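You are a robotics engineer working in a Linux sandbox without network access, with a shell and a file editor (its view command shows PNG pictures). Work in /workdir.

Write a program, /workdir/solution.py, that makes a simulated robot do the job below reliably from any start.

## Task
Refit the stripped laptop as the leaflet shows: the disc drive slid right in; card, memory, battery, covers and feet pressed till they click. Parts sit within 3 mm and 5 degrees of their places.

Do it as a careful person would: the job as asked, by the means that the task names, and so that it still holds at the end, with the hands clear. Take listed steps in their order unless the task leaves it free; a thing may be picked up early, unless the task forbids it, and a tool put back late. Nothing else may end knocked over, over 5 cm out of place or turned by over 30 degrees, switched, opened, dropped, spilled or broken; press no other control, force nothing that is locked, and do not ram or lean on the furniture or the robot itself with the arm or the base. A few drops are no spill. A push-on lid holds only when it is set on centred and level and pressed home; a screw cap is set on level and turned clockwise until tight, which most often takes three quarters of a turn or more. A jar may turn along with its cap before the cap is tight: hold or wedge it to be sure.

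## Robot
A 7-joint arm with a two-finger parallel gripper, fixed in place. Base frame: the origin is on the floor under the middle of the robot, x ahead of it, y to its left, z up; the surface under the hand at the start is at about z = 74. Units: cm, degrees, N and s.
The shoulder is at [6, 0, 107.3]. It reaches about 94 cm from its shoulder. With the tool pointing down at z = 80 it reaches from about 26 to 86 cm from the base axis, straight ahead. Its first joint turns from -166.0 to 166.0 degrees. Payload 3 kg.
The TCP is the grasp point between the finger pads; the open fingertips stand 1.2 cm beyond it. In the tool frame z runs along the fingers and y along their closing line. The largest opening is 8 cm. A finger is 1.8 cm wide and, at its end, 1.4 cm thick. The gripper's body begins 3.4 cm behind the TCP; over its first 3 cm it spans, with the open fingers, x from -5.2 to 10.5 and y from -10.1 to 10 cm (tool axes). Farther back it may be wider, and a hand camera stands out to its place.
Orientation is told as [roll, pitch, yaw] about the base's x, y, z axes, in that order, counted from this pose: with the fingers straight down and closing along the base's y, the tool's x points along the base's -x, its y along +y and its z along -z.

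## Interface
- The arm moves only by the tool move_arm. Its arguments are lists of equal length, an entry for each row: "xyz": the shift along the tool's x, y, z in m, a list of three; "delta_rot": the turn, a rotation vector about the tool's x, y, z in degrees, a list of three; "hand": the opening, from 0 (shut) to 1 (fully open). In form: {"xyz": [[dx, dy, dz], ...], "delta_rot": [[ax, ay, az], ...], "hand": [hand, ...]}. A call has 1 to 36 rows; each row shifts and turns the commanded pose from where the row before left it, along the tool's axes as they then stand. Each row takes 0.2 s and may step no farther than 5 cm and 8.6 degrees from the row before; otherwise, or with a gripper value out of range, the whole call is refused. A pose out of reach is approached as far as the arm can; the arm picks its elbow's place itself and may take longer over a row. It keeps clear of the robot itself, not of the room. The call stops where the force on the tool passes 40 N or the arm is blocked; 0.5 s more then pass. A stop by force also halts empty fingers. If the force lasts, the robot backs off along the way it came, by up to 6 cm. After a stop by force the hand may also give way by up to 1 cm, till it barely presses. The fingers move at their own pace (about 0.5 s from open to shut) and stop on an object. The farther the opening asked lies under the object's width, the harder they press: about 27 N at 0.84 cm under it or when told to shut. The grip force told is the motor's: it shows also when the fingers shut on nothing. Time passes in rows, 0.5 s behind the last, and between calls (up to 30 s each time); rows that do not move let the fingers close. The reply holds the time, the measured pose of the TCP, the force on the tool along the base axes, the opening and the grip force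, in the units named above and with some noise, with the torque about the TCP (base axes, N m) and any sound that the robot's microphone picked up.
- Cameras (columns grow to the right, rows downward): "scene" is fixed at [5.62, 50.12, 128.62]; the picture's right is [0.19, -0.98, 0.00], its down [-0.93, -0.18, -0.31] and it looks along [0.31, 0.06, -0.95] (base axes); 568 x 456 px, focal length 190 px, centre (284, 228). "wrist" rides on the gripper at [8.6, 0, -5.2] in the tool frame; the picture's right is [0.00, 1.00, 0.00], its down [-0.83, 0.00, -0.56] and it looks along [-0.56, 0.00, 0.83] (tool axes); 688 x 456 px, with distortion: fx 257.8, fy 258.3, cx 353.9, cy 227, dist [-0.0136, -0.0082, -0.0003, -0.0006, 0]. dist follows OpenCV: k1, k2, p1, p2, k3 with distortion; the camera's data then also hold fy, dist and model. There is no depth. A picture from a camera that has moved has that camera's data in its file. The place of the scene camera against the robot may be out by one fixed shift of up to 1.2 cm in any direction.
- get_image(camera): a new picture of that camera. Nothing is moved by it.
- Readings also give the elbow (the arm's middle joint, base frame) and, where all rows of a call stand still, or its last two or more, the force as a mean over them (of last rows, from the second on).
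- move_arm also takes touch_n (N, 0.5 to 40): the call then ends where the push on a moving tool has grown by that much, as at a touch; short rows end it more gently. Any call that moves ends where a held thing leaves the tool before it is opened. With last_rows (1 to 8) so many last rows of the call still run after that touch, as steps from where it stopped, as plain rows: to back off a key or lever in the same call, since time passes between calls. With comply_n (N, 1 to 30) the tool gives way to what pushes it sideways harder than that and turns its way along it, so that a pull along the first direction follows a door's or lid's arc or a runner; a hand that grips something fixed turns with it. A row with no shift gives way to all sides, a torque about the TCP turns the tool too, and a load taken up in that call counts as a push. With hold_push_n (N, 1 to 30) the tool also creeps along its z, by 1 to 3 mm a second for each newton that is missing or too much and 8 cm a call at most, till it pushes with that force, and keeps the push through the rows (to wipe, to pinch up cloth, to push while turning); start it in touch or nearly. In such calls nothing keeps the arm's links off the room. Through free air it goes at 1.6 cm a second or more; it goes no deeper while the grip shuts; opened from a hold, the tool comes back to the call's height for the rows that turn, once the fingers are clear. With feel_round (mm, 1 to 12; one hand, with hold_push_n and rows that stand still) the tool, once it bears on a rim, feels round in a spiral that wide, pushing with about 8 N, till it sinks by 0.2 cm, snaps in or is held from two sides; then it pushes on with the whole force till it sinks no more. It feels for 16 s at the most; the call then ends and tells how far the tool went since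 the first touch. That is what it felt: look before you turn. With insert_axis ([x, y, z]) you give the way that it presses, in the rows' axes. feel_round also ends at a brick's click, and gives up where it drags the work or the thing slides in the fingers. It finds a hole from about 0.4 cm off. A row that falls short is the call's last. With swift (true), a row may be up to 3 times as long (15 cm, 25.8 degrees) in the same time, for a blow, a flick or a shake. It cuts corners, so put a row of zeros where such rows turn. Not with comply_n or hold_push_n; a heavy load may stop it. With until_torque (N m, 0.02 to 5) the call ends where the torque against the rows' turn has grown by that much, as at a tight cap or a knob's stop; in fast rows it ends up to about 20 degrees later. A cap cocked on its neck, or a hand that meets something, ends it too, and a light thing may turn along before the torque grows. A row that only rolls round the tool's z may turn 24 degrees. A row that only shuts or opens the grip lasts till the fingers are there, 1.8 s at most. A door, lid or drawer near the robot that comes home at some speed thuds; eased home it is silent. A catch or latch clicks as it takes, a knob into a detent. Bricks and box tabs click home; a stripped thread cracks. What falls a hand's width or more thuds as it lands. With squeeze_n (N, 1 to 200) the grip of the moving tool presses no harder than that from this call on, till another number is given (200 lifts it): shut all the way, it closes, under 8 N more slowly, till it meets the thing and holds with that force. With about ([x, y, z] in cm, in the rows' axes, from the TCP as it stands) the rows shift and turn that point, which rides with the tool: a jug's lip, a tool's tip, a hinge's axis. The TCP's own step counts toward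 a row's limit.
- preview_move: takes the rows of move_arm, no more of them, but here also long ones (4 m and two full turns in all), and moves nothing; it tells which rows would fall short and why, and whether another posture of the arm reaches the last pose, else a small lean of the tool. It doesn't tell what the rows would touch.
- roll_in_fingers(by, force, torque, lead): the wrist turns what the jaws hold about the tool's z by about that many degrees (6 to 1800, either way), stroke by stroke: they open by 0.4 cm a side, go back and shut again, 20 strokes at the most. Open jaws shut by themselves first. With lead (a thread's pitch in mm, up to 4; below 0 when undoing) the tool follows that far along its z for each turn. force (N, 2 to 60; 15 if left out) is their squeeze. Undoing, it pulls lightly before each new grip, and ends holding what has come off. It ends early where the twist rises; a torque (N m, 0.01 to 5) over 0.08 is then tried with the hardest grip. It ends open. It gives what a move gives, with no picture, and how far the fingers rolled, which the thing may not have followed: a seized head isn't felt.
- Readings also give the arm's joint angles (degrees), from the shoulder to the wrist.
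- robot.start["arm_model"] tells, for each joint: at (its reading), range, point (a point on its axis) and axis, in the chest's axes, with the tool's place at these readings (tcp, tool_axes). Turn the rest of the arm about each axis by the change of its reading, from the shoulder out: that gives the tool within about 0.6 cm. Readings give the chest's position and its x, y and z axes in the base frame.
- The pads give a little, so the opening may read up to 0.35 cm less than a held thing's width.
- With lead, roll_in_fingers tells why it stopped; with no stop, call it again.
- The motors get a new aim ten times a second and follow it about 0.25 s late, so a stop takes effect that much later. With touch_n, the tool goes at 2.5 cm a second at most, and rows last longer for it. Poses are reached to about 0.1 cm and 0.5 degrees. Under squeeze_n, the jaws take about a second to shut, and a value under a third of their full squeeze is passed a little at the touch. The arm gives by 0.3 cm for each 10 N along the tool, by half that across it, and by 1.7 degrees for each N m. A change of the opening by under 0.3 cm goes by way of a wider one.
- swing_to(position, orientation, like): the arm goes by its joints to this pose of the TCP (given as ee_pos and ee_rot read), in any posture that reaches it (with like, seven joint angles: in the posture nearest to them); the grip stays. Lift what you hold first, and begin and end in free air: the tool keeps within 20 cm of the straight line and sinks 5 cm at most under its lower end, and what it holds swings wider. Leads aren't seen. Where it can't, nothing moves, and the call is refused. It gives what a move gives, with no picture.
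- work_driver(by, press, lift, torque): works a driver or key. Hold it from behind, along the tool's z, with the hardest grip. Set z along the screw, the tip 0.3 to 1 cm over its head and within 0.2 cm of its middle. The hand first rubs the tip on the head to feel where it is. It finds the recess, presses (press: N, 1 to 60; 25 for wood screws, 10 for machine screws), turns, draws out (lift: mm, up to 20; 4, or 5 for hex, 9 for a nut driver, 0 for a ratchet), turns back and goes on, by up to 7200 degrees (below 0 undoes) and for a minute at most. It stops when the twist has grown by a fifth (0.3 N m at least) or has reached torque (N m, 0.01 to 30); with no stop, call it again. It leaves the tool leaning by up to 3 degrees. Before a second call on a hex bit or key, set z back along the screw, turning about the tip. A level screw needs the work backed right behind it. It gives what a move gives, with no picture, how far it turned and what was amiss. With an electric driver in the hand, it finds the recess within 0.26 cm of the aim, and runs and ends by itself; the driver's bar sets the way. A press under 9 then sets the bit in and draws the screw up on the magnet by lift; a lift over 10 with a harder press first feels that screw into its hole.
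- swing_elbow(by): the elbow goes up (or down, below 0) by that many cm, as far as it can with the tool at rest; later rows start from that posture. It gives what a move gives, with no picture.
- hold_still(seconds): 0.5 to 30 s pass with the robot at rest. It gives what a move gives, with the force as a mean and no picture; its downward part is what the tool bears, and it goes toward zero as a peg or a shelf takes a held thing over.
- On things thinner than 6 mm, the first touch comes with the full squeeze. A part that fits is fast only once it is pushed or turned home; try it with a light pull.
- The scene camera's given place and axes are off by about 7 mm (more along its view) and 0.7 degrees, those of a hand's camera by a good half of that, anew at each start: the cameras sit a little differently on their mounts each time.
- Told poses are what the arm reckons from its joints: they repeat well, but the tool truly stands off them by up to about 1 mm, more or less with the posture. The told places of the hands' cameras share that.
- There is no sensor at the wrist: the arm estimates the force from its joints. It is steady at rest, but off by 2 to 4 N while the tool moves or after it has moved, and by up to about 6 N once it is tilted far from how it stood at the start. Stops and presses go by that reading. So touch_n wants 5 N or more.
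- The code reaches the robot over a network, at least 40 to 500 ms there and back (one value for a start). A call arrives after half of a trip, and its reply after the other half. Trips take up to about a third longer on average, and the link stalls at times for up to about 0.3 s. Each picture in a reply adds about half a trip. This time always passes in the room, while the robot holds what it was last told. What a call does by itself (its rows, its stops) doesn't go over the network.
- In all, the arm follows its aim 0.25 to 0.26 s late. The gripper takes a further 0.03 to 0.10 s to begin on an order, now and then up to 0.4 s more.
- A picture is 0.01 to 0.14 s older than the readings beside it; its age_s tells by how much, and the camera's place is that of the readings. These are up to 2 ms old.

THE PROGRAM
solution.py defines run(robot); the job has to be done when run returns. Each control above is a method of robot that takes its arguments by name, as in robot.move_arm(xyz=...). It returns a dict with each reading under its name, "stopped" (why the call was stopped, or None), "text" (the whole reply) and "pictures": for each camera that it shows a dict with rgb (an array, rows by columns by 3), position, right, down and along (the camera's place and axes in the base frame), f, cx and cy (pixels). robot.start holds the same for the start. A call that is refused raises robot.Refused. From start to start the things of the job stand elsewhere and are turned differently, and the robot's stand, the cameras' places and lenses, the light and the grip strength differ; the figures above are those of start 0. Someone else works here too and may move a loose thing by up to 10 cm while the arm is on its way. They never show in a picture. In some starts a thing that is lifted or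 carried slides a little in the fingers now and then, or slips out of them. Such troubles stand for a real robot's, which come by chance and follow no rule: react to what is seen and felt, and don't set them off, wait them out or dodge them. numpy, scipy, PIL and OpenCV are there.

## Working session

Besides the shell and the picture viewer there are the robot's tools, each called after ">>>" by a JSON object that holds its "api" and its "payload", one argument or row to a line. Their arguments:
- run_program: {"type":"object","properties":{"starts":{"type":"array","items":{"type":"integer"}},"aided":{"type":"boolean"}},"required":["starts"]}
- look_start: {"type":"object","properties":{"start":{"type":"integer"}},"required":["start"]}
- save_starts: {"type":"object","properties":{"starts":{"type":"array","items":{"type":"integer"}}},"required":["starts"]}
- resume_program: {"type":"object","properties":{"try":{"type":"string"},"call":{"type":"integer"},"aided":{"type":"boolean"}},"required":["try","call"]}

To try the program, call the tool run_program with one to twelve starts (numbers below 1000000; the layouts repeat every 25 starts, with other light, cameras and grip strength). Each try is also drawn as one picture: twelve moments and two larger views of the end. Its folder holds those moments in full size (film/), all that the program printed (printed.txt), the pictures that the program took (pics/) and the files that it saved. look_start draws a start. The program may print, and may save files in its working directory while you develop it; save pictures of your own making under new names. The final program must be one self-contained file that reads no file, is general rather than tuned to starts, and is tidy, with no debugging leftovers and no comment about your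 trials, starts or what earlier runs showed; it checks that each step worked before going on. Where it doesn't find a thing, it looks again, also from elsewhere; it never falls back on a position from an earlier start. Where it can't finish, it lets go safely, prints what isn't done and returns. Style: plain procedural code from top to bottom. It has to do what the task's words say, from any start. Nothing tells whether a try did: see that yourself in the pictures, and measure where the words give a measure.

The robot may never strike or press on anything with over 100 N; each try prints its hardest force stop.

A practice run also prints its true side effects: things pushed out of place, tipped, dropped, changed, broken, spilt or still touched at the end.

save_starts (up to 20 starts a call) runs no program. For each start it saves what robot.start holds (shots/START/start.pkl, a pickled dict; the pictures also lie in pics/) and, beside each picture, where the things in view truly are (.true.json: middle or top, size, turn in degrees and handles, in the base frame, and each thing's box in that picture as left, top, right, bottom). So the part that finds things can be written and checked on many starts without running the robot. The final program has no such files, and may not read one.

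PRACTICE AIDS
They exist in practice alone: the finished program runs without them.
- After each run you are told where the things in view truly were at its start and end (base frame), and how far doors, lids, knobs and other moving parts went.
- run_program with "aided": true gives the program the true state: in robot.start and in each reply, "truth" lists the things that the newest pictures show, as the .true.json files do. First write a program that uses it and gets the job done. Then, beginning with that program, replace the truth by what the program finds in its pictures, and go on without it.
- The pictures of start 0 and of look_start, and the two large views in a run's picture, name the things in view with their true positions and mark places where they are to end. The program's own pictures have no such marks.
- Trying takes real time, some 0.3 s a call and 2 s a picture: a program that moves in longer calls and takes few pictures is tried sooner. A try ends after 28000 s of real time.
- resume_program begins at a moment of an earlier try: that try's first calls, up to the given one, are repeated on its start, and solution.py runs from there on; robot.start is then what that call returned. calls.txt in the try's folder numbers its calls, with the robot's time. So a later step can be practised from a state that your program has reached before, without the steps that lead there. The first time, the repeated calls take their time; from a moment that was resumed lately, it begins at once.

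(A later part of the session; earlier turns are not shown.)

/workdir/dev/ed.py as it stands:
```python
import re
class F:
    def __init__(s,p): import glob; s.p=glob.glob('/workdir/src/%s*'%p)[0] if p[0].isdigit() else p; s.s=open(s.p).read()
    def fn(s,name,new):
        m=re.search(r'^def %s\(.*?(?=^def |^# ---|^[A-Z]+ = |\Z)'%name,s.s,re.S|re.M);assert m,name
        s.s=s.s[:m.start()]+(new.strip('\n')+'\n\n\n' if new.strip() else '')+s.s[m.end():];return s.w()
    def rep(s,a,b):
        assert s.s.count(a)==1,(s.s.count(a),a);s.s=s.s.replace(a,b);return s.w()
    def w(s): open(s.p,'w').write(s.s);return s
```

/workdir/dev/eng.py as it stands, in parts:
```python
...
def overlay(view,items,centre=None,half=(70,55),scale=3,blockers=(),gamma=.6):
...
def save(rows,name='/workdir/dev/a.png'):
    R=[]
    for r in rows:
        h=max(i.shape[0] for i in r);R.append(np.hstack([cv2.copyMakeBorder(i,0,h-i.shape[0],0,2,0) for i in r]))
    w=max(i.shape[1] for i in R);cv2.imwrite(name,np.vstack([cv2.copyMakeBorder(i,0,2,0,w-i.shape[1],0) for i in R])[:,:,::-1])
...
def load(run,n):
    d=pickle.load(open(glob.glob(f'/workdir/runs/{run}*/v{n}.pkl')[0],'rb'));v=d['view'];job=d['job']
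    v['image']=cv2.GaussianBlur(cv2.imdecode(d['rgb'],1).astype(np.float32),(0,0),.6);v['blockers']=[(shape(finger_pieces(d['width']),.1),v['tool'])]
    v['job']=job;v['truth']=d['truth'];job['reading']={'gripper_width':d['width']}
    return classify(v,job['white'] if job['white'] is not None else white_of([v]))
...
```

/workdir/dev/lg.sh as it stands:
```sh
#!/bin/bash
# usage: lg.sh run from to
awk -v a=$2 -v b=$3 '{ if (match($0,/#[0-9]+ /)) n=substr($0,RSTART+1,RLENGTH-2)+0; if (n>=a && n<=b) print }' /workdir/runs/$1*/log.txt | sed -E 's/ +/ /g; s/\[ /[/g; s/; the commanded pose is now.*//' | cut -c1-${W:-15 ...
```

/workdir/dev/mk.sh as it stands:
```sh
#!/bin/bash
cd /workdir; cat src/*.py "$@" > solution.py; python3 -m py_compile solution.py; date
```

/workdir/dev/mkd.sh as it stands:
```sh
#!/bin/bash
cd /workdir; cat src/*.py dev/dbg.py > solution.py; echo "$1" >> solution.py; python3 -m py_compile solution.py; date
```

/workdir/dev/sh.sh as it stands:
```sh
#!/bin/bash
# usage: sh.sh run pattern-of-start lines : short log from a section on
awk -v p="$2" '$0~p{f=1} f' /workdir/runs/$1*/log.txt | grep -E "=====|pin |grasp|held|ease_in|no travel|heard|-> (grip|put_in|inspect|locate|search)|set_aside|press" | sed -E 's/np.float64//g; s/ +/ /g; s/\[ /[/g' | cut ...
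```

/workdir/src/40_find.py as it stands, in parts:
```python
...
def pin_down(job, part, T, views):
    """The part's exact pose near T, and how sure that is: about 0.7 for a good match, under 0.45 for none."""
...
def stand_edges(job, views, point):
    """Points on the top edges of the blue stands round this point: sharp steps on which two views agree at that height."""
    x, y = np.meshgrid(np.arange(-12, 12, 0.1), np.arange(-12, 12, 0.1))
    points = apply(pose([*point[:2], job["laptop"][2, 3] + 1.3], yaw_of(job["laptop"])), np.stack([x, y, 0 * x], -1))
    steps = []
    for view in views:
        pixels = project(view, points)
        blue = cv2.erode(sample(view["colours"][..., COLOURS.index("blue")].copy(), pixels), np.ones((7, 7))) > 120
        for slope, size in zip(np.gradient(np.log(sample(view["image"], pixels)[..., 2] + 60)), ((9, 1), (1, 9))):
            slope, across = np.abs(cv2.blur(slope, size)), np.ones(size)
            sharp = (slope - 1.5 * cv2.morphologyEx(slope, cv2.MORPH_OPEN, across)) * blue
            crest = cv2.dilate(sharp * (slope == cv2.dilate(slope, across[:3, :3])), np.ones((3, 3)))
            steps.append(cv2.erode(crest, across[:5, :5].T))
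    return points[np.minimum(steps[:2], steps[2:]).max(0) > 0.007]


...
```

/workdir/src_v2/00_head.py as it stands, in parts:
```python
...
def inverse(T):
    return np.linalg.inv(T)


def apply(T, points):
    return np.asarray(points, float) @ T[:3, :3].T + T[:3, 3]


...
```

```bash
cd /workdir && cat src/20_vision.py src/25_colour.py
```

```text
# ---------------------------------------------------------------- fitting shapes to the edges in pictures

def camera_of(picture):
    left, _, right = np.linalg.svd(np.array([picture["right"], picture["down"], picture["along"]]).T)
    T = pose(picture["position"])
    T[:3, :3] = left @ right
    return T


def make_view(picture):
    lens = (picture["f"], picture.get("fy", picture["f"]), picture["cx"], picture["cy"])
    return {"image": cv2.GaussianBlur(np.asarray(picture["rgb"], np.float32), (0, 0), 0.6), "lens": lens,
            "dist": np.asarray(picture.get("dist", np.zeros(5)), float), "camera": camera_of(picture), "blockers": []}


def project(view, points):
    local = (points - view["camera"][:3, 3]) @ view["camera"][:3, :3]
    depth = np.maximum(local[..., 2], 0.01)
    x, y = local[..., 0] / depth, local[..., 1] / depth
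    (fx, fy, cx, cy), (k1, k2, p1, p2, k3) = view["lens"], view["dist"]
    r = np.minimum(x * x + y * y, 4.0)
    xc, yc = np.clip(x, -2, 2), np.clip(y, -2, 2)
    scale = 1 + r * (k1 + r * (k2 + r * k3))
    return np.stack([fx * (x * scale + 2 * p1 * xc * yc + p2 * (r + 2 * xc * xc)) + cx,
                     fy * (y * scale + 2 * p2 * xc * yc + p1 * (r + 2 * yc * yc)) + cy], -1)


def sample(image, pixels):
    pixels = np.clip(pixels, -5, 2000).astype(np.float32)
    return cv2.remap(image, pixels[..., 0], pixels[..., 1], cv2.INTER_LINEAR, borderMode=cv2.BORDER_REPLICATE)


def in_sight(view, points, blockers):
    """Which points lie in the picture with no box of the blockers, pairs of shape and pose, before them."""
    pixels = project(view, points)
    seen = np.all((pixels > 4) & (pixels < np.array(view["image"].shape[1::-1]) - 5), axis=-1)
    for blocker, T in list(blockers) + view["blockers"]:
        eye = apply(inverse(T), view["camera"][:3, 3])
        rays = apply(inverse(T), points[seen]) - eye + 1e-9
        clear = np.ones(len(rays), bool)
        for low, high in blocker["solids"]:
            a, b = (low + 0.012 - eye) / rays, (high - 0.012 - eye) / rays
            enter, leave = np.minimum(a, b).max(1), np.maximum(a, b).min(1)
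            clear &= (enter >= leave) | (enter > 1) | (leave < 0)
        seen[seen] = clear
    return seen


def match_edges(view, thing, T, blockers, reach):
    """For each edge point in sight: how far off the picture's edge is (px), how clear it is, and px per cm of shift."""
    points = apply(T, thing["points"])
    seen = in_sight(view, points, [(thing, T)] + list(blockers))
    points = points[seen]
    if not len(points):
        return points, points, np.zeros(0), np.zeros(0), seen
    pixels = project(view, points)
    slopes = np.stack([project(view, points + 0.01 * axis) - pixels for axis in np.eye(3)], -1) * 100
    along = np.einsum("nij,nj->ni", slopes, thing["tangents"][seen] @ T[:3, :3].T)
    along /= np.linalg.norm(along, axis=1, keepdims=True) + 1e-9
    across = along[:, ::-1] * [1, -1]
    steps = np.arange(-np.ceil(reach) - 1.5, np.ceil(reach) + 1.6, 0.5)
    probes = pixels[:, None] + steps[:, None] * across[:, None]
    profile = sum(sample(view["image"], probes + k * along[:, None]) for k in (-3, -1.5, 0, 1.5, 3)) / 5
    strength = np.linalg.norm(profile[:, 3:] - profile[:, :-3], axis=2)
    before, peak, after = strength[:, :-2], strength[:, 1:-1], strength[:, 2:]
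    offsets = steps[2:-3] + 0.25 + 0.25 * np.clip((after - before) / np.maximum(2 * peak - before - after, 1e-6), -1, 1)
    contrast = peak / (4 + 0.06 * profile.mean((1, 2)))[:, None] * ((peak >= before) & (peak > after))
    best = np.arange(len(points)), np.argmax(np.sqrt(contrast) * np.exp(-(offsets / reach) ** 2), axis=1)
    clarity = contrast[best] ** 3 / (1 + contrast[best] ** 3)
    return points, np.einsum("ni,nij->nj", across, slopes), offsets[best], clarity, seen


def trust(offsets, clarity, reach):
    return clarity / (1 + (offsets / (0.35 * reach)) ** 2) ** 2


def fit(thing, T, views, slack, blockers=(), reaches=(5, 4, 3, 2, 2, 1.5, 1.5), axes=np.eye(3)):
    """The pose near T that lays the thing's edges on those in the views, and the share of its edges found there.

    slack tells how far T may be off: three shifts and three turns along the given axes.
    """
    basis = np.kron(np.eye(2), axes)
    prior = basis @ np.diag(1 / np.square(slack)) @ basis.T
    guess, support = T, 0.0
    for reach in reaches:
        matches = [match_edges(view, thing, T, blockers, reach)[:4] for view in views]
        points, slopes, offsets, clarity = (np.concatenate(column) for column in zip(*matches))
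        if len(points) < 8:
            return guess, 0.0
        rows = np.c_[slopes, np.radians(np.cross(points - T[:3, 3], slopes))]
        weighted = rows.T * trust(offsets, clarity, reach)
        T = moved(T, np.linalg.solve(weighted @ rows + prior, weighted @ offsets + prior @ gap(T, guess)))
        support = float(np.mean(clarity * np.exp(-offsets ** 2 / 1.5)))
    return T, support


# ---------------------------------------------------------------- finding shapes by their colours

def within(values, low, high, soft):
    return np.clip(np.minimum(values - low, high - values) / soft + 0.5, 0, 1)


def white_of(views):
    """The colour of the pale grey surfaces that fill much of the views."""
    pixels = np.concatenate([view["image"][::4, ::4].reshape(-1, 3) for view in views])
    pixels = pixels[pixels.min(1) > 0.7 * pixels.max(1)]
    low, high = np.percentile(pixels.sum(1), [72, 94])
    return np.median(pixels[(pixels.sum(1) >= low) & (pixels.sum(1) <= high)], axis=0)


def unblocked(view, blockers):
    """A mask of the pixels that no box of the blockers covers."""
    mask = np.ones(view["image"].shape[:2], np.uint8)
    for blocker, T in blockers:
        for low, high in blocker["solids"]:
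            points = apply(T, grid(*[np.linspace(a, b, 2 + int((b - a) / 3)) for a, b in zip(low, high)]))
            points = points[apply(inverse(view["camera"]), points)[:, 2] > 0.5]
            if len(points):
                cv2.fillConvexPoly(mask, cv2.convexHull(project(view, points).astype(np.int32)), 0)
    return cv2.erode(mask, np.ones((5, 5)), borderValue=0)


def without(views, blockers):
    """The views with what the blockers cover blanked out of their colour maps."""
    return [dict(view, colours=view["colours"] * unblocked(view, blockers)[..., None]) for view in views]


def dents(layer, span):
    """How deep each pixel lies in a hollow that is short in all directions: under one and a half spans."""
    small, closings = cv2.resize(layer, None, fx=0.5, fy=0.5, interpolation=cv2.INTER_AREA), []
    half = span * 3 // 8
    for x, y in np.round(circle(0, 0, half)[:10]).astype(int).tolist():
        stroke = cv2.line(np.zeros((2 * half + 1,) * 2, np.uint8), (half - x, half - y), (half + x, half + y), 1)
        closings.append(cv2.morphologyEx(small, cv2.MORPH_CLOSE, stroke | stroke[::-1, ::-1]))
    return cv2.resize(np.min(closings, axis=0) - small, layer.shape[::-1])


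def classify(view, white):
    """Gives the view a map of how well each pixel suits each of the colours; its last layer tells what isn't hidden."""
    logs = np.log((view["image"] + 4) / (white + 4)).astype(np.float32)
    light, red, blue = logs.mean(2), logs[..., 0] - logs[..., 1], logs[..., 2] - logs[..., 1]
    span = int(3.8 * view["lens"][0] / max(8, view["camera"][2, 3] - BENCH)) | 1
    pen = np.ones((span // 8 + 2 | 1,) * 2)
    blank = cv2.morphologyEx(light, cv2.MORPH_OPEN, pen)
    ground = cv2.morphologyEx(cv2.blur(light, (3, 3)), cv2.MORPH_OPEN, np.ones((span, span)))
    strokes = cv2.dilate(within(light - blank, 0.25, 9, 0.15) * within(ground, -9, -0.55, 0.2), pen)
    stands_out = np.max([within(cv2.blur(blue - 0.4 * red, (5, 5)), 0.027, 0.13, 0.025) * within(blank, -0.85, 9, 0.2),
                         within(dents(blank, span), 0.13, 9, 0.12),
                         within(dents(-blank, span), 0.12, 9, 0.12) * within(ground, -9, -0.8, 0.2)], axis=0)
    neutral = within(red, -0.13, 0.14, 0.08) * within(blue, -0.13, 0.14, 0.08)
    layers = [neutral * within(light, -9, -0.72, 0.3),
              neutral * (0.15 + 0.85 * strokes),
              within(red, -0.1, 0.14, 0.08) * within(blue, -0.24, 0.12, 0.08) * within(light, -0.42, 9, 0.3),
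              neutral * within(light, -0.85, 9, 0.3),
              within(red, -9, -0.13, 0.12) * within(blue, -9, -0.08, 0.12),
              within(red, -0.08, 0.32, 0.12) * within(blue, -9, -0.27, 0.12),
              within(red, 0.22, 9, 0.14) * within(blue, -0.6, -0.02, 0.12),
              within(red, -9, -0.13, 0.1) * within(blue, 0.11, 9, 0.08),
              neutral * within(light, -1.7, 0.1, 0.15) * stands_out * (1 - strokes),
              neutral,
              np.ones_like(light)]
    view["colours"] = (np.stack(layers, -1) * 255).astype(np.uint8) * unblocked(view, view["blockers"])[..., None]
    return view


def in_clutter(thing):
    """The shape as it is sought on other things, where one of several colours need not stand out from its surroundings."""
    return dict(thing, spots=[(*thing["spots"][0][:2], 0.06 if len(thing["spots"]) > 2 else 0.7)] + thing["spots"][1:])


def layers_at(view, points, layers):
    """The colour maps at these points, weighted by how steeply the view looks down on them."""
    rays = view["camera"][:3, 3] - points
    steepness = (rays[..., 2] / np.linalg.norm(rays, axis=-1)).astype(np.float32) ** 6
    x, y = np.moveaxis(np.clip(project(view, points) + 0.5, 0, np.array(view["image"].shape[1::-1]) - 1).astype(int), -1, 0)
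    return view["colours"][y[..., None], x[..., None], layers] * steepness[..., None]


def blend(thing, shares):
    """One score from the share of each group of spots that shows its colour: the first must not, all others must."""
    shares = [1 - shares[0]] + list(shares[1:])
    return np.exp(sum(weight * np.log(0.03 + np.clip(share, 0, 0.97)) for share, (_, _, weight) in zip(shares, thing["spots"])))


def likeness(thing, poses, views):
    """How well the views show the thing's colours at each of the poses, from 0 to 1."""
    spots = np.concatenate([points for points, _, _ in thing["spots"]])
    layers = np.array([(colour, -1) for points, colour, _ in thing["spots"] for _ in points])
    spots = spots @ poses[:, :3, :3].transpose(0, 2, 1) + poses[:, None, :3, 3]
    total = sum(layers_at(view, spots, layers) for view in views) + [0.003, 0.01]
    groups = np.split(total[..., 0] / total[..., 1], np.cumsum([len(group[0]) for group in thing["spots"]])[:-1], axis=1)
    return blend(thing, [group.mean(1) for group in groups])


def chart(views, frame, bounds, cell):
    """The colour maps of the views, laid together on the level plane of the frame."""
    x, y = np.meshgrid(np.arange(bounds[0], bounds[1], cell), np.arange(bounds[2], bounds[3], cell))
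    points = apply(frame, np.stack([x, y, 0 * x], -1))
    total = sum(layers_at(view, points, np.arange(len(COLOURS) + 1)) for view in views)
    layers = total / (total[..., -1:] + 0.001)
    return {"layers": layers.astype(np.float32), "points": points, "cell": cell, "yaw": yaw_of(frame)}


def candidates(thing, plan, count):
    """The places on a chart, best first, that look most like the thing from above, each with its score."""
    rim = thing["spots"][0][0]
    reach = np.linalg.norm(rim[:, :2], axis=1).max()
    half = int(reach / plan["cell"]) + 2
    layers = [cv2.GaussianBlur(plan["layers"][..., colour], (0, 0), 0.7) for _, colour, _ in thing["spots"]]
    layers[0] += 0.3 * (1 - plan["layers"][..., -1])
    best, best_yaw = np.zeros((2,) + layers[0].shape)
    for yaw in range(0, 360, 15 if reach < 6 else 5):
        shares = []
        for (points, _, _), layer in zip(thing["spots"], layers):
            x, y = np.round(apply(pose(yaw=yaw), points)[:, :2] / plan["cell"] + half).astype(int).T
            kernel = np.zeros((2 * half + 1, 2 * half + 1), np.float32)
            np.add.at(kernel, (y, x), 1 / len(points))
            shares.append(cv2.filter2D(layer, -1, kernel))
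        score = blend(thing, shares)
        best, best_yaw = np.maximum(score, best), np.where(score > best, yaw, best_yaw)
    found = []
    for _ in range(count):
        y, x = np.unravel_index(np.argmax(best), best.shape)
        found.append((best[y, x], pose(plan["points"][y, x] - [0, 0, rim[0, 2]], plan["yaw"] + best_yaw[y, x])))
        cv2.circle(best, (int(x), int(y)), int(max(2.5, 0.6 * reach) / plan["cell"]), -1.0, -1)
    return found


def colour_fit(thing, T, views, spread):
    """The pose at which the views best show the thing's colours, by a random search that narrows from the spread."""
    chance = np.random.default_rng(0)
    middle, scatter = np.zeros(6), np.diag(np.square(spread))
    for count in (500, 250, 250, 150, 150, 150):
        steps = chance.multivariate_normal(middle, scatter, count)
        poses = np.tile(T, (count, 1, 1))
        poses[:, :3, :3] = Rotation.from_rotvec(steps[:, 3:], degrees=True).as_matrix() @ T[:3, :3]
        poses[:, :3, 3] += steps[:, :3]
        scores = likeness(thing, poses, views) - 0.002 * np.square(steps / spread).sum(1)
        best = steps[np.argsort(-scores)[:count // 10]]
        middle, scatter = best.mean(0), 1.2 * np.cov(best.T) + 0.1 * scatter
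    return moved(T, middle)


def slide(thing, T, views, spread, blockers):
    """The pose, shifted on the level by up to spread, at which most of the thing's edges show contrast; and their share."""
    ticks = np.linspace(-spread, spread, 2 * int(spread / 0.12) + 1)
    shifts = np.stack(np.meshgrid(ticks, ticks, 0), -1).reshape(-1, 1, 3)
    total, count = np.zeros(len(shifts)), 10
    for view in views:
        points = apply(T, thing["points"])
        seen = in_sight(view, points, [(thing, T)] + list(blockers))
        if seen.any():
            points, tangents = points[seen], thing["tangents"][seen] @ T[:3, :3].T
            along = project(view, points + 0.01 * tangents) - project(view, points)
            across = 1.5 * along[:, ::-1] * [1, -1] / (np.linalg.norm(along, axis=1, keepdims=True) + 1e-9)
            pixels = project(view, points + shifts)
            one, other = sample(view["image"], pixels + across), sample(view["image"], pixels - across)
            contrast = np.square(one - other).sum(2) / (8 + 0.06 * (one + other).mean(2)) ** 2
            total, count = total + (contrast / (1 + contrast)).sum(1), count + len(points)
    return pose(shifts[np.argmax(total), 0]) @ T, total.max() / count


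def best_fit(thing, guesses, views, slack, blockers=()):
    """The best edge fit from any of the guesses: its pose, its support, and the likeness of its colours."""
    guesses = sorted((slide(thing, T, views, slack[0], blockers) for T in guesses), key=lambda guess: -guess[1])
    fits = [fit(thing, T, views, slack, blockers, reaches=(6, 5, 4, 3, 2, 1.5)) for T, _ in guesses[:6]]
    colours = likeness(thing, np.array([T for T, _ in fits]), views)
    best = int(np.argmax([support for _, support in fits] + colours))
    return *fit(thing, fits[best][0], views, slack, blockers, reaches=(3, 2, 1.5, 1.5)), colours[best]
```

```bash
cd /workdir && dev/mk.sh; args=""; for r in 031_start106 031_start111 031_start112 031_start115 031_start121 031_start123; do for i in 0 1 2 3 4 6 8 9 11; do args="$args $r:$i"; done; done; time Q=1 timeout 560 python3 dev/cg.py $args
```

```text
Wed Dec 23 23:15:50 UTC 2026
106:4 memory [0. 0. 0.] [-0. 0. 85.] o4.8 l0.76 c0 => [0. 0. 0.] [-0. 0. 85.] o4.8 l0.76 c1 2s
123:4 memory [0. 0. 0.] [ 0. -0. 88.] o4.8 l0.76 c0 => [0. 0. 0.5] [ 0. -0. 88.] o4.8 l0.28 c0 3s
real	2m37.783s
user	5m11.657s
sys	0m1.138s
```

```bash
cd /workdir && dev/sh.sh 031_start123 "===== 4" 14; cat dev/eng.py
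```

```text
===== 4 memory call 201
 pin memory ([23.86 -4.12 1.27 0.01 0.21 -1.97],0.80) (v205,v208)
-> locate True
grasp ((0, (0.0)), '[23.86 -4.12 2.02 0.21 -0.01 88.03]', 4.8, 'lift', (0.76))
 ease_in [23.84 -4.1 2.02 0.21 -0.02 87.95] ((0.9103420673337865),) left -0.02
-> grip True
held [0. 0.01 -0.73 0.3 -0.14 -0. ] yaw -90.1 s 0.63 at [23.79 -4.14 3.28 0.06 0.32 -2.06] v219 True
 held [0.01 0.01 -0.73 0.32 -0.57 0. ] yaw -90.2 s 0.61 at [5.17 -6.97 5.34 0.21 0.18 -0.06] v222 True
 held [0.02 0.01 -0.72 0.38 -0.68 -0. ] yaw -90.1 s 0.64 at [5.21 -7.01 3.4 0.33 0.21 -0.09] v224 True
 ease_in [5.2 -7.01 3.02 -0.38 0.68 90.1 ] ((1.0), (0.8)) left 0.83
-> put_in True
 pin memory ([5.18 -7. 2.42 0.19 0.3 0.15],0.78) (v232,v235)
-> inspect [-0.02 0. 0.12 0.19 0.01 0.11]
press memory 0.45
import glob,pickle,os,sys,time
for f in sorted(glob.glob('/workdir/src/*.py')): exec(compile(open(f).read(),f,'exec'),globals())
np.set_printoptions(suppress=True,linewidth=200,precision=2)
def views21():
    out={}
    for n,v in pickle.load(open('/workdir/dev/views21.pkl','rb')).items():
        K=v['K'];w=make_view(dict(rgb=v['rgb'],f=K[0,0],fy=K[1,1],cx=K[0,2],cy=K[1,2],dist=v['dist'],position=v['C'],right=v['R'][:,0],down=v['R'][:,1],along=v['R'][:,2]))
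        c0=pose(v['C0']);c0[:3,:3]=v['R0'];w['tool']=c0@inverse(M0);w['blockers']=[(shape(finger_pieces(8)),w['tool'])];out[n]=w
    return out
M0=pose([8.6,0,-5.2]);a=np.radians(34.25);M0[:3,:3]=np.array([[0,1,0],[-np.cos(a),0,-np.sin(a)],[-np.sin(a),0,np.cos(a)]]).T
def overlay(view,items,centre=None,half=(70,55),scale=3,blockers=(),gamma=.6):
    H,W=view['image'].shape[:2]
    c=np.array([W//2,H//2]) if centre is None else project(view,np.array(centre,float)).round().astype(int)
    if centre is None: half=(W//2-1,H//2-1)
    c=np.clip(c,0,[W-1,H-1])
    im=cv2.getRectSubPix((255*(view['image']/255)**gamma).astype(np.uint8),(2*half[0]+1,2*half[1]+1),(int(c[0]),int(c[1])))
    im=cv2.resize(im,None,fx=scale,fy=scale,interpolation=cv2.INTER_CUBIC if scale>1 else cv2.INTER_AREA)
    for k,(th,T) in enumerate(items):
        P=apply(T,th['points']);P=P[in_sight(view,P,list(items)+list(blockers))]
        for u in (project(view,P)-c+half+.5)*scale:
            x,y=int(round(u[0])),int(round(u[1]))
            if x>0 and y>0: im[y-1:y+1,x-1:x+1]=[(255,0,0),(255,0,255),(0,255,255)][min(k,2)]
    return im[::-1,::-1].copy()
def save(rows,name='/workdir/dev/a.png'):
    R=[]
    for r in rows:
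        h=max(i.shape[0] for i in r);R.append(np.hstack([cv2.copyMakeBorder(i,0,h-i.shape[0],0,2,0) for i in r]))
    w=max(i.shape[1] for i in R);cv2.imwrite(name,np.vstack([cv2.copyMakeBorder(i,0,2,0,w-i.shape[1],0) for i in R])[:,:,::-1])
def chunks(l,n): return [l[i:i+n] for i in range(0,len(l),n)]
def label(im,t): im=np.ascontiguousarray(im); cv2.putText(im,str(t),(3,13),0,.45,(0,0,0),3); cv2.putText(im,str(t),(3,13),0,.45,(255,255,0),1); return im
if os.path.exists('/workdir/dev/a.png'): os.remove('/workdir/dev/a.png')
def line_report(name,thing,pieces,obs,thr=0.025):
    E=[p for p in pieces if p[0]=='edge'];rows={}
    for v,T,bl in obs:
        P,g,o,c,seen=match_edges(v,thing,T,bl,3)
        for l,gi,oi,ci in zip(thing['lines'][seen],g@T[:3,:3],o,c): rows.setdefault(l,[]).append((*gi,oi,ci))
    for l,r in sorted(rows.items()):
        r=np.array(r);d=np.zeros(3)
        if r[:,4].sum()<12 and r[:,4].mean()>.3:continue
        for s in(4,3,2,1.5,1.5):
            w=trust(r[:,3]-r[:,:3]@d,r[:,4],s);d=np.linalg.solve((r[:,:3].T*w)@r[:,:3]+np.eye(3)*(100+w.sum()*3),(r[:,:3].T*w)@r[:,3])
        sup=np.mean(r[:,4]*np.exp(-(r[:,3]-r[:,:3]@d)**2/1.5))
        if length(d)>thr and len(r)>10: print('  ',name,np.array(E[l][1]),np.array(E[l][2]),'d',d,'n',len(r),'sup %.2f'%sup)

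exec(open('/workdir/dev/xlib.py').read())
def survey_of(path):
    S=pickle.load(open(path,'rb'))
    for v in S['views']: v['image']=v['image'].astype(np.float32);v['blockers']=[(shape(finger_pieces(8),.1),v['tool'])]
    T={}
    for tr in S['truth']:
        for t in tr or []: T[(t['name'],round(t['centre'][0]),round(t['centre'][1]))]=t
    S['things']=list(T.values());S['P']=truth_poses(S['things'])
    return S
def load(run,n):
    d=pickle.load(open(glob.glob(f'/workdir/runs/{run}*/v{n}.pkl')[0],'rb'));v=d['view'];job=d['job']
    v['image']=cv2.GaussianBlur(cv2.imdecode(d['rgb'],1).astype(np.float32),(0,0),.6);v['blockers']=[(shape(finger_pieces(d['width']),.1),v['tool'])]
    v['job']=job;v['truth']=d['truth'];job['reading']={'gripper_width':d['width']}
    return classify(v,job['white'] if job['white'] is not None else white_of([v]))
def rel(job,T):
    R=inverse(job['laptop'])@T;return np.r_[R[:3,3],gap(np.eye(4),pose(yaw=-yaw_of(R))@R)[3:5],yaw_of(R)]
```

```bash
cd /workdir && cat > /tmp/a.py <<'E'
exec(open('/workdir/dev/eng.py').read())
vs=[load('031_start123',k) for k in (205,208)];job=vs[0]['job'];p=job['parts'][4]
T,s=pin_down(job,p,p['pose'],vs);E=stand_edges(job,vs,T[:3,3])
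th=dict(points=E,solids=np.zeros((0,2,3)))
save([[overlay(v,[(th,np.eye(4))],T[:3,3],(130,100),2) for v in vs]])
L=apply(inverse(T),E);print(L[(abs(L[:,1])<1)&(abs(L[:,0])<4.5)][:, :2].round(1).tolist())
E
python3 /tmp/a.py
```

```text
[[3.1, 0.3], [3.2, 0.3], [3.3, 0.3], [3.4, 0.3], [3.5, 0.3], [3.1, 0.4], [3.2, 0.4], [3.3, 0.4], [3.4, 0.4], [3.5, 0.4], [-2.3, 0.7], [-2.3, 0.8]]
```

View /workdir/dev/a.png

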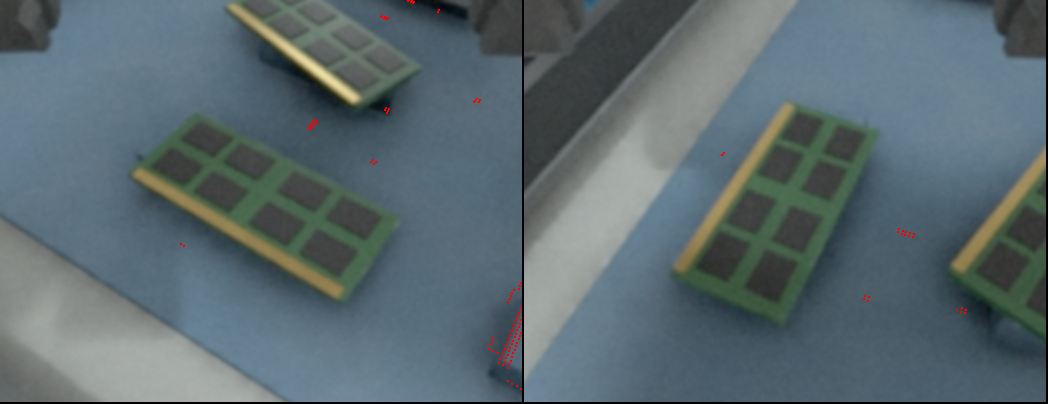

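```bash
cd /workdir && grep -h "cg.py" /tmp/bash_jobs.*/*/cmd 2>/dev/null | tail -3; python3 - <<'E'
exec(open('dev/ed.py').read())
F('40').rep("""    return points[np.minimum(steps[:2], steps[2:]).max(0) > 0.007]
""","""    _, pieces, sizes, _ = cv2.connectedComponentsWithStats(np.uint8(np.minimum(steps[:2], steps[2:]).max(0) > 0.007))
    return points[(pieces > 0) & (sizes[pieces, cv2.CC_STAT_AREA] > 15)]
""")
E
dev/sh.sh 031_start122 "===== 6" 40 | grep -E "pin|grasp" | head; time python3 dev/cg.py 031_start123:4 030_start117:0 031_start113:3 031_start118:3 031_start124:2
```

```text
 pin disk ([38.46 -2.81 1.26 0.16 -0.58 90.24],0.84) (v309,v312)
grasp ((0, (0.0)), '[38.47 -2.82 2.54 0.16 -0.58 90.24]', 7.2, 'lift', (1.12))
 pin disk ([35.24 -2.24 0.99 -11.34 -2.75 76.78],0.79) (v329,v332)
 pin disk ([35.23 -2.3 1.02 -11.16 -2.8 76.82],0.82) (v336,v339)
grasp ((0, (0.25)), '[34.92 -2.3 2.52 -11.16 -2.8 76.82]', 7.2, 'lift', (0.88))
 pin disk ([35.23 -2.31 1.02 -11.12 -2.72 76.83],0.82) (v348,v351)
grasp ((0, (0.5)), '[34.88 -2.32 2.76 -11.12 -2.72 76.83]', 7.2, 'lift', (0.64))
 pin disk ([35.22 -2.29 1. -11.08 -2.67 76.87],0.80) (v360,v363)
grasp ((0, (0.25)), '[34.92 -2.29 2.5 -11.08 -2.67 76.87]', 7.2, 'lift', (0.88))
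 pin disk ([35.25 -2.29 1.01 -11.1 -2.75 76.85],0.82) (v372,v375)
123:4 memory [0. 0. 0.] [ 0. -0. 88.] o4.8 l0.76 c0 2s
117:0 processor [1. 0. 0.] [ 0. 22. 90.] o5.3 l0.8 c0 2s
113:3 card [0. 0. 0.5] [-1. -0. 86.] o4.5 l0.48 c0 => [1. 0. 0.5] [ 0. -1. -4.] o4.8 l1.0 c0 2s
118:3 card [0. 0. 0.5] [-1. 0. 87.] o4.5 l0.48 c0 => [1. 0. 0.5] [-0. -1. -3.] o4.8 l1.0 c0 2s
124:2 heat pipe [1. 0. 0.25] [ 1. 38. -91.] o7.5 l1.28 c0 12s
real	0m33.349s
user	0m42.662s
sys	0m0.220s
```

```bash
cd /workdir && dev/sh.sh 030_start117 "===== 0" 30 | grep -E "pin|grasp|grip" | head -8;  python3 dev/cg.py 031_start122:6:336 031_start122:6:348; dev/mkd.sh "LIMIT=3500;GO_ON=False;VERBOSE=False"
```

```text
 pin processor ([24.29 -10.91 1.21 -32.22 0.09 -0.1 ],0.88) (v41,v44)
grasp ((1, (0.0)), '[24.29 -10.62 2.08 0.09 22.22 89.89]', 5.3, 'lift', (0.8))
-> grip False
 pin processor ([24.41 -8.19 1.13 17.41 -22.45 -47.21],0.22) (v53,v56)
 pin processor ([24.52 -7.86 0.27 1.3 0.83 -0.35],0.86) (v60,v63)
 pin processor ([24.5 -7.84 0.3 0.1 0.06 -0.18],0.88) (v67,v70)
grasp ((0, (0.5)), '[24.5 -7.84 1.56 -0.1 -0.06 179.82]', 5.3, 'lift', (0.08))
-> grip False
122:6:336 disk [0. 0. 0.25] [-11. -3. 77.] o7.2 l0.88 c0 => [1. 0. 0.] [ -3. 11. 167.] o8.0 l1.12 c0 6s
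122:6:348 disk [0. 0. 0.25] [-11. -3. 77.] o7.2 l0.88 c0 => [1. 0. 0.] [ -3. 11. 167.] o8.0 l1.12 c0 5s
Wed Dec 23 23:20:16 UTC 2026
```

```bash
cd /workdir && python3 dev/cg.py 030_start117:0:67
```

```text
117:0:67 processor [0. 0. 0.5] [ -0. -0. 180.] o5.3 l0.08 c0 => [1. 0. 0.5] [ 0. -0. 90.] o5.3 l0.28 c0 1s
```

>>> {"api": "run_program", "payload": {
  "starts": [120,122,124,131],
  "aided": true
}}

```text
start 120: the program ran to its end; ended at 1111 s after 745 calls; force stops 0; side effects: none; picture: runs/033_start120/film.png
truly, at the start (base frame, cm): laptop processor middle [51.1, 22.6, 75.5], turned -39.0 degrees; heat pipe middle [30.7, 80.6, 75.9], turned -45.0 degrees; laptop fan middle [55.7, 16.8, 75.8], turned -45.0 degrees; small solid-state disk middle [66.7, 19.1, 75.7], turned 48.0 degrees; slim disc drive middle [15.0, 58.4, 76.2], turned 38.0 degrees; wireless card middle [61.6, 11.4, 75.5], turned -42.0 degrees; laptop memory stick middle [57.7, 28.9, 75.4], turned -42.0 degrees; laptop memory stick middle [65.7, 27.7, 75.0], turned -49.0 degrees; long battery pack middle [9.4, 73.3, 75.2], turned 45.0 degrees; vented bay cover middle [26.5, 72.1, 75.8], turned -45.0 degrees; plain bay cover middle [72.6, 35.6, 75.8], turned -45.0 degrees; push-in foot middle [54.2, 63.1, 74.8], turned -95.0 degrees; stripped laptop middle [42.1, 47.7, 75.6], turned -45.0 degrees
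truly, at the end (base frame, cm): slim disc drive middle [31.9, 52.9, 76.1], turned -45.0 degrees; long battery pack middle [48.2, 54.3, 76.4], turned -45.0 degrees; vented bay cover middle [47.3, 44.1, 77.5], turned -45.0 degrees; plain bay cover middle [41.5, 38.3, 77.5], turned -45.0 degrees; push-in foot middle [57.5, 44.6, 77.5], turned -45.0 degrees; stripped laptop middle [41.8, 47.9, 75.6], turned -45.0 degrees; leaflet middle [71.1, 66.3, 87.3], turned -48.0 degrees
2 heat pipe 128 OK grip put_:False set_ grip put_ insp:0.01,0.01,0.09,0.03,-0.12,-0.4
5 memory 278 OK grip:False sear grip put_ insp:-0,0.05,0.11,0.08,0.39,-0.13 snap pres
fitted 13 clicks 8 calls 745 t 1110.5 real 685 L [41.8  47.91 74.08] -45.30

start 122: the program ran to its end; ended at 1285 s after 766 calls; force stops 0; side effects: none; picture: runs/033_start122/film.png
truly, at the start (base frame, cm): laptop processor middle [42.8, 22.6, 75.5], turned -45.0 degrees; heat pipe middle [23.7, 80.6, 75.9], turned -45.0 degrees; laptop fan middle [48.6, 16.8, 75.8], turned -45.0 degrees; small solid-state disk middle [60.0, 18.7, 75.7], turned 45.0 degrees; slim disc drive middle [10.2, 62.6, 76.2], turned -45.0 degrees; wireless card middle [55.1, 12.8, 75.1], turned -40.0 degrees; laptop memory stick middle [48.3, 27.0, 75.4], turned -40.0 degrees; laptop memory stick middle [55.2, 24.6, 75.4], turned -70.0 degrees; long battery pack middle [-2.8, 77.7, 75.2], turned 15.0 degrees; vented bay cover middle [19.7, 72.9, 75.8], turned -48.0 degrees; plain bay cover middle [65.5, 35.6, 75.8], turned -45.0 degrees; push-in foot middle [47.3, 63.0, 74.8], turned -58.0 degrees; push-in foot middle [72.1, 25.1, 75.1], turned 23.0 degrees
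truly, at the end (base frame, cm): slim disc drive middle [24.8, 52.9, 76.1], turned -45.0 degrees; long battery pack middle [41.2, 54.5, 76.3], turned -45.0 degrees; vented bay cover middle [40.3, 44.2, 77.5], turned -45.0 degrees; plain bay cover middle [34.4, 38.4, 77.5], turned -45.0 degrees; push-in foot middle [50.5, 44.7, 77.5], turned -46.0 degrees; push-in foot middle [31.5, 63.8, 77.5], turned 135.0 degrees; stripped laptop middle [34.7, 48.0, 75.6], turned -45.0 degrees; leaflet middle [62.8, 72.0, 87.3], turned -50.0 degrees
2 heat pipe 115 OK grip:False grip SLIP#146 sear grip put_ insp:0.22,-0.16,0.7,-2.6,1.9,0.22 pres insp:-0.05,0.07,0.07,0.7,0.07,-0.33
8 vented cover 452 OK grip SLIP#470 sear grip snap put_
11 foot 625 OK grip slid#681[0.55, -0.53, 1.2] snap put_
fitted 13 clicks 8 calls 766 t 1284.5 real 777 L [34.95 48.14 74.03] -44.95

start 124: the program ran to its end; ended at 963 s after 700 calls; force stops 0; side effects: none; picture: runs/033_start124/film.png
truly, at the start (base frame, cm): laptop processor middle [39.5, 26.2, 75.5], turned -46.0 degrees; heat pipe middle [20.1, 84.2, 75.9], turned -45.0 degrees; laptop fan middle [45.0, 21.0, 75.8], turned -43.0 degrees; small solid-state disk middle [56.5, 22.3, 75.7], turned 45.0 degrees; slim disc drive middle [6.6, 61.3, 76.2], turned 135.0 degrees; wireless card middle [50.5, 15.5, 75.5], turned -37.0 degrees; laptop memory stick middle [45.7, 31.3, 75.4], turned -37.0 degrees; laptop memory stick middle [53.2, 30.2, 75.3], turned -37.0 degrees; long battery pack middle [-5.5, 76.9, 75.2], turned -177.0 degrees; vented bay cover middle [15.9, 75.6, 75.8], turned -45.0 degrees; plain bay cover middle [62.0, 39.1, 75.8], turned -45.0 degrees; push-in foot middle [55.7, 50.3,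 74.8], turned -95.0 degrees; push-in foot middle [65.3, 47.9, 74.8], turned -29.0 degrees; stripped laptop middle [31.5, 51.3, 75.6], turned -45.0 degrees
truly, at the end (base frame, cm): slim disc drive middle [21.3, 56.3, 76.1], turned -45.0 degrees; long battery pack middle [37.8, 57.8, 76.4], turned -45.0 degrees; vented bay cover middle [36.8, 47.6, 77.5], turned -45.0 degrees; plain bay cover middle [31.0, 41.8, 77.5], turned -45.0 degrees; push-in foot middle [28.0, 67.2, 77.5], turned -45.0 degrees; push-in foot middle [47.1, 48.1, 77.5], turned 135.0 degrees; stripped laptop middle [31.3, 51.4, 75.6], turned -45.0 degrees; leaflet middle [52.6, 75.7, 87.3], turned -50.0 degrees
10 battery 519 OK sear grip put_ grip put_ insp:0.01,0.01,0.63,-0.14,-0.15,0.18 snap pres
fitted 13 clicks 8 calls 700 t 963.3 real 632 L [31.36 51.42 74.09] -45.14

start 131: the program ran to its end; ended at 1035 s after 681 calls; force stops 6, the hardest at 40 N; side effects: none; picture: runs/033_start131/film.png
truly, at the start (base frame, cm): laptop processor middle [43.6, 14.9, 75.5], turned -52.0 degrees; heat pipe middle [23.7, 73.6, 75.9], turned -45.0 degrees; laptop fan middle [48.6, 9.8, 75.8], turned -45.0 degrees; small solid-state disk middle [60.0, 11.7, 75.7], turned 45.0 degrees; slim disc drive middle [9.3, 51.9, 76.2], turned 144.0 degrees; wireless card middle [54.4, 5.0, 75.5], turned -52.0 degrees; laptop memory stick middle [49.9, 21.5, 75.4], turned -50.0 degrees; laptop memory stick middle [56.2, 19.9, 75.3], turned -32.0 degrees; long battery pack middle [-6.6, 72.2, 74.9], turned 54.0 degrees; vented bay cover middle [19.4, 65.0, 75.8], turned -45.0 degrees; plain bay cover middle [65.5, 28.5, 75.8], turned -45.0 degrees; push-in foot middle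 [67.9, 15.0, 75.1], turned 106.0 degrees; push-in foot middle [66.3, 6.8, 74.8], turned -67.0 degrees; stripped laptop middle [35.0, 40.7, 75.6], turned -45.0 degrees
truly, at the end (base frame, cm): slim disc drive middle [24.8, 45.7, 76.1], turned -45.0 degrees; long battery pack middle [41.2, 47.1, 76.4], turned -45.0 degrees; vented bay cover middle [40.3, 36.9, 77.5], turned -45.0 degrees; plain bay cover middle [34.4, 31.1, 77.5], turned -45.0 degrees; push-in foot middle [50.5, 37.4, 77.5], turned 135.0 degrees; push-in foot middle [31.5, 56.5, 77.5], turned 135.0 degrees; stripped laptop middle [34.8, 40.7, 75.6], turned -45.0 degrees; leaflet middle [54.0, 69.4, 87.3], turned -37.0 degrees
7 drive 332 OK line FORCE#372 FORCE#373 FORCE#374 FORCE#375 FORCE#376 FORCE#377 line line star push
fitted 13 clicks 8 calls 681 t 1034.6 real 643 L [34.79 40.74 74.03] -45.02
```

```bash
cd /workdir && W=170 dev/lg.sh 033_start131 360 400; grep -E "^ *37[1-7]" runs/033_start131/calls.txt | cut -c1-260
```

```text
#361 mo t577 [-17.01 -3.61 10.01 -0.2 0. 44.28] F [-0.4 -0.1 1.3] w 8.0
#364 mo t581 [-17.03 -3.62 10.03 0. 0.1 119.28] F [-0.5 -1.2 0.6] w 8.0
laptop [34.75 40.78 74.04] -45.12 s 0.73 (v362,v365) True
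-> refit ([-25.19 -4.2 1.46 0.11 0.12 -19.81],0.83)
line_up_drive drive
 #367 mo t586 [-25.66 -4.62 7.45 -0. 3. 40.12] F [0.2 -1. -0. ] w 8.0
 #368 mo t588 [-25.67 -4.59 4.24 -0. 3. 40.12] F [0.4 -0.1 -1.3] w 8.0
 #369 mo t590 [-25.66 -4.62 4.08 -0. 3. 40.12] F [0.6 -0.3 1. ] w 8.0
 #370 mo t591 [-25.66 -4.61 4.04 -0. 3. 40.12] F [0.6 -1.1 5.1] w 8.0
 #371 mo t592 [-25.68 -4.55 4.02 -0. 2.9 40.12] F [2.4 -4.2 11.5] w 8.0
 ease_in [-25.67 -4.6 4. -0. 3. 40.19] (0.3, -0.45) left 0.02
 #372 mo t596 [-28.3 -8.99 4.02 0.1 2.8 44.52] F [0.1 -0.8 0.1] w 8.0 ('stopped in row 16', 'the force on the tool passed its limit at 40 N (the readings are from after t
 #373 mo t597 [-28.32 -9.45 4.03 0.1 3. 46.02] F [-0. 0.3 0.9] w 8.0 ('stopped in row 4', 'the force on the tool passed its limit at 40 N (the readings are from after the
 #374 mo t598 [-28.38 -9.28 4.04 -0. 2.9 46.02] F [-0.7 -1.1 0.1] w 8.0 ('stopped in row 3', 'the force on the tool passed its limit at 40 N (the readings are from after 
 #375 mo t600 [-28.23 -10.32 4.03 -0.1 3. 49.63] F [-1.2 0.2 2.1] w 8.0 ('stopped in row 7', 'the force on the tool passed its limit at 40 N (the readings are from after 
 #376 mo t602 [-28.18 -10.27 4.02 -0.1 2.8 49.33] F [1.8 0.1 1.9] w 8.0 ('stopped in row 5', 'the force on the tool passed its limit at 40 N (the readings are from after 
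 #377 mo t603 [-28.2 -10.14 4.01 -0. 2.8 49.02] F [-1.8 -1.1 1.4] w 8.0 ('stopped in row 2', 'the force on the tool passed its limit at 40 N (the readings are from after 
 #378 mo t604 [-28.23 -10.15 6. -0.1 2.8 49.03] F [-0.7 -0.9 -0.5] w 8.0
-> line_up_drive True
locate drive
 #379 mo t606 [-28.23 -10.17 7.48 -0. 2.8 49.02] F [0.6 -0.1 0.4] w 8.0
 #381 mo t608 [-27.82 -9.65 12. -0.2 8.7 92.54] F [0. -2. 0.9] w 8.0
 #384 mo t612 [-27.78 -9.67 11.99 0.1 8.8 172.72] F [-0.1 -1.2 0.7] w 8.0
 pin drive ([-27.84 -8.21 1.43 0.01 0.22 -16.11],0.79) (v382,v385)
-> locate True
line_up_drive drive
 #387 mo t619 [-28.32 -8.63 7.51 -0.1 3.1 43.83] F [-0.2 -0.8 0.4] w 8.0
 #388 mo t621 [-28.35 -8.63 4.25 -0.1 3.1 43.83] F [-1.1 0.1 0.8] w 8.0
 #389 mo t622 [-28.35 -8.63 4.26 -0.1 3.1 43.83] F [-0.4 -0.1 0.7] w 8.0
 #390 mo t623 [-28.21 -8.7 4.28 -0.1 3.1 43.83] F [-0.8 -0. -0.5] w 8.0
 #391 mo t624 [-28.35 -8.64 4.29 -0.2 3.1 43.83] F [-0.2 -1.3 0.7] w 8.0
 #392 mo t625 [-28.32 -8.63 4.05 -0.1 3.1 43.83] F [-0.4 0.7 -0.2] w 8.0
 #393 mo t626 [-28.33 -8.61 4.02 -0. 3. 43.82] F [0.2 -0.8 3.9] w 7.97
 #394 mo t627 [-28.35 -8.6 4.02 -0. 3. 43.82] F [1.3 -2.5 8.8] w 7.97
 ease_in [-28.3 -8.65 3.98 -0. 3. 43.89] (0.3, -0.45) left 0.05
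 #395 mo t633 [-25.05 -4.25 4.04 -0. 2.7 59.92] F [-2.3 -2.9 8.4] w 8.0
 #396 mo t635 [-24.99 -4.19 6.02 0. 2.9 59.92] F [-0.8 -0.1 0. ] w 8.0
-> line_up_drive True
locate drive
 #397 mo t636 [-25.06 -4.23 7.48 0. 2.9 59.92] F [-1.7 -1.4 1.3] w 8.0
 #399 mo t639 [-24.72 -3.69 11.98 0.1 8.9 86.22] F [0.3 -1.2 -0.5] w 8.0
371 591.9 s move_arm
372 595.7 s move_arm
373 597.2 s move_arm
374 598.4 s move_arm
375 600.3 s move_arm
376 601.9 s move_arm
377 603.0 s move_arm
```

View /workdir/runs/033_start131/film.png

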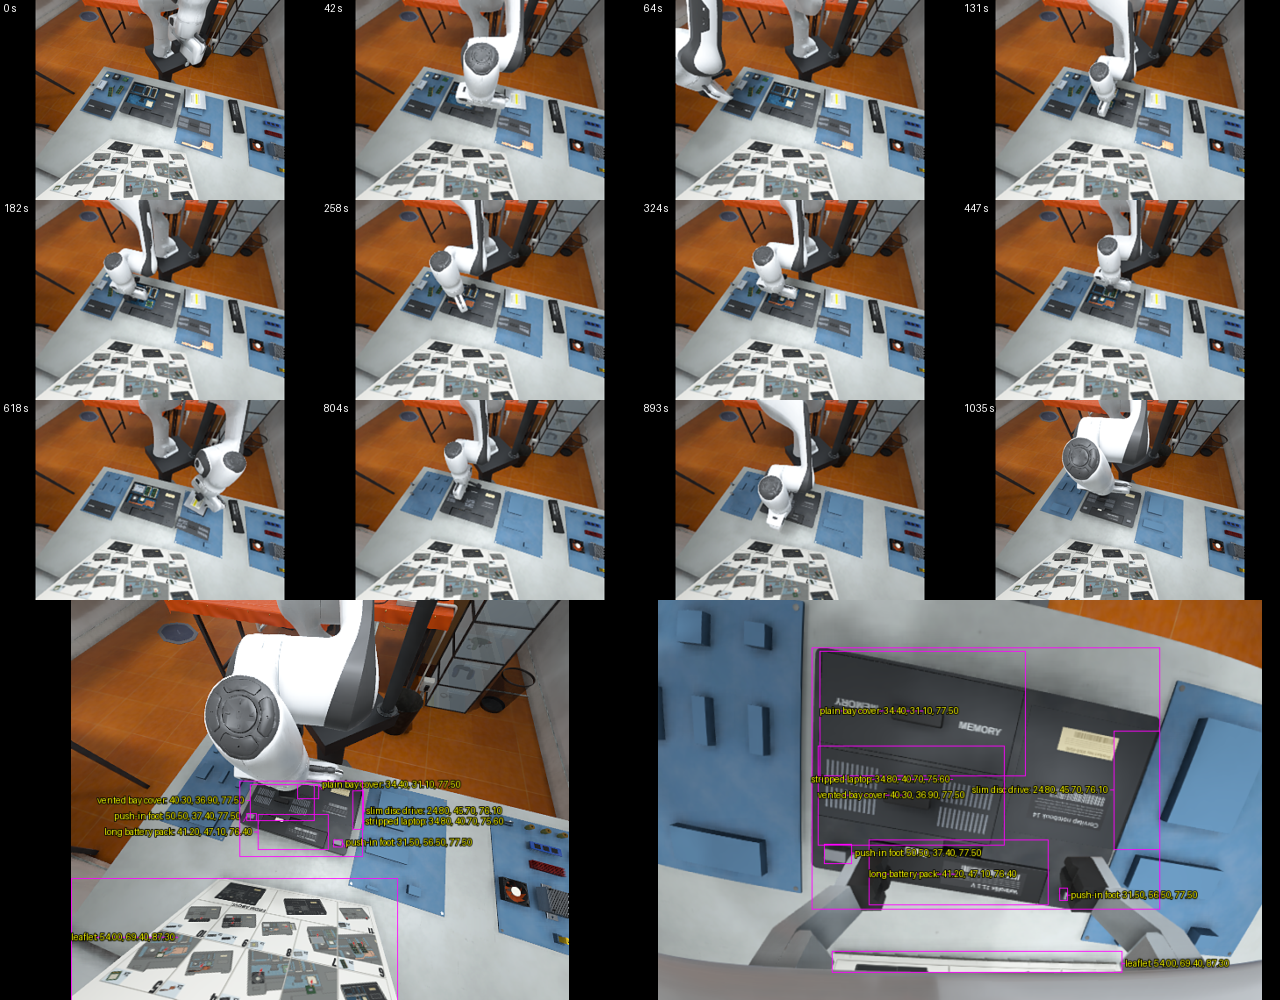

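```bash
cd /workdir && for r in runs/02[3-9]* runs/03*; do awk '/===== 7/{f=1} /===== 8/{f=0} f' $r/log.txt 2>/dev/null | grep -E "limit at|^line_up_drive|^start_drive" | sed -E "s/^ *#([0-9]+) mo t[0-9]+ \[ *([-0-9.]+) +([-0-9.]+) +[-0-9.]+ +[-0-9.]+ +[-0-9.]+ +([-0-9.]+) *\].*stopped in row ([0-9]+).*/(\2,\3,\4 r\5)/; s/line_up_drive drive/L/; s/start_drive drive/S/" | tr '\n' ' ' | grep "(" | sed "s|^|${r:5} |"; done
```

```text
024_start17 L (-26.97,-8.43,-131.33 r17) L (-26.99,-8.42,-130.33 r2) L (-27.07,-8.4,-130.13 r1) (-27.17,-8.31,-130.13 r4) L (-27.,-8.47,-131.93 r6) L (-27.06,-8.34,-131.23 r2) S 
024_start19 L L (-26.37,-7.07,120.12 r17) L S 
024_start6 L (-26.11,-9.79,39.38 r6) L (-26.83,-8.67,114.78 r4) L (-26.91,-8.43,131.08 r15) L (-24.87,-3.67,179.78 r1) L L S 
030_start102 L (-27.89,-8.56,66.94 r7) (-26.61,-6.84,30.04 r32) S 
030_start108 L L (-28.23,-9.64,47.34 r18) (-28.37,-9.47,46.83 r3) S 
030_start109 L (-26.7,-8.67,125.75 r18) S 
030_start110 L (-27.96,-10.34,81.31 r6) L S 
031_start106 L (-26.46,-9.31,-153.1 r36) (-26.4,-8.76,-151.1 r5) (-26.14,-8.24,-150.09 r5) (-26.12,-8.2,-149.89 r5) (-26.13,-8.01,-149.9 r6) L (-28.51,-9.15,45.63 r18) (-28.49,-9.44,46.43 r4) (-28.36,-9.54,46.43 r3) L S 
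031_start114 L (-27.9,-11.55,41.78 r4) (-27.95,-10.95,41.78 r6) (-27.89,-10.43,41.88 r8) (-27.82,-10.54,41.78 r9) (-27.86,-10.37,41.79 r9) (-27.58,-8.43,72.18 r32) L (-26.84,-9.88,90.68 r4) L S 
031_start115 L (-26.18,-4.99,30.18 r11) S 
033_start131 L L (-28.3,-8.99,44.52 r16) (-28.32,-9.45,46.02 r4) (-28.38,-9.28,46.02 r3) (-28.23,-10.32,49.63 r7) (-28.18,-10.27,49.33 r5) (-28.2,-10.14,49.02 r2) L S 
```

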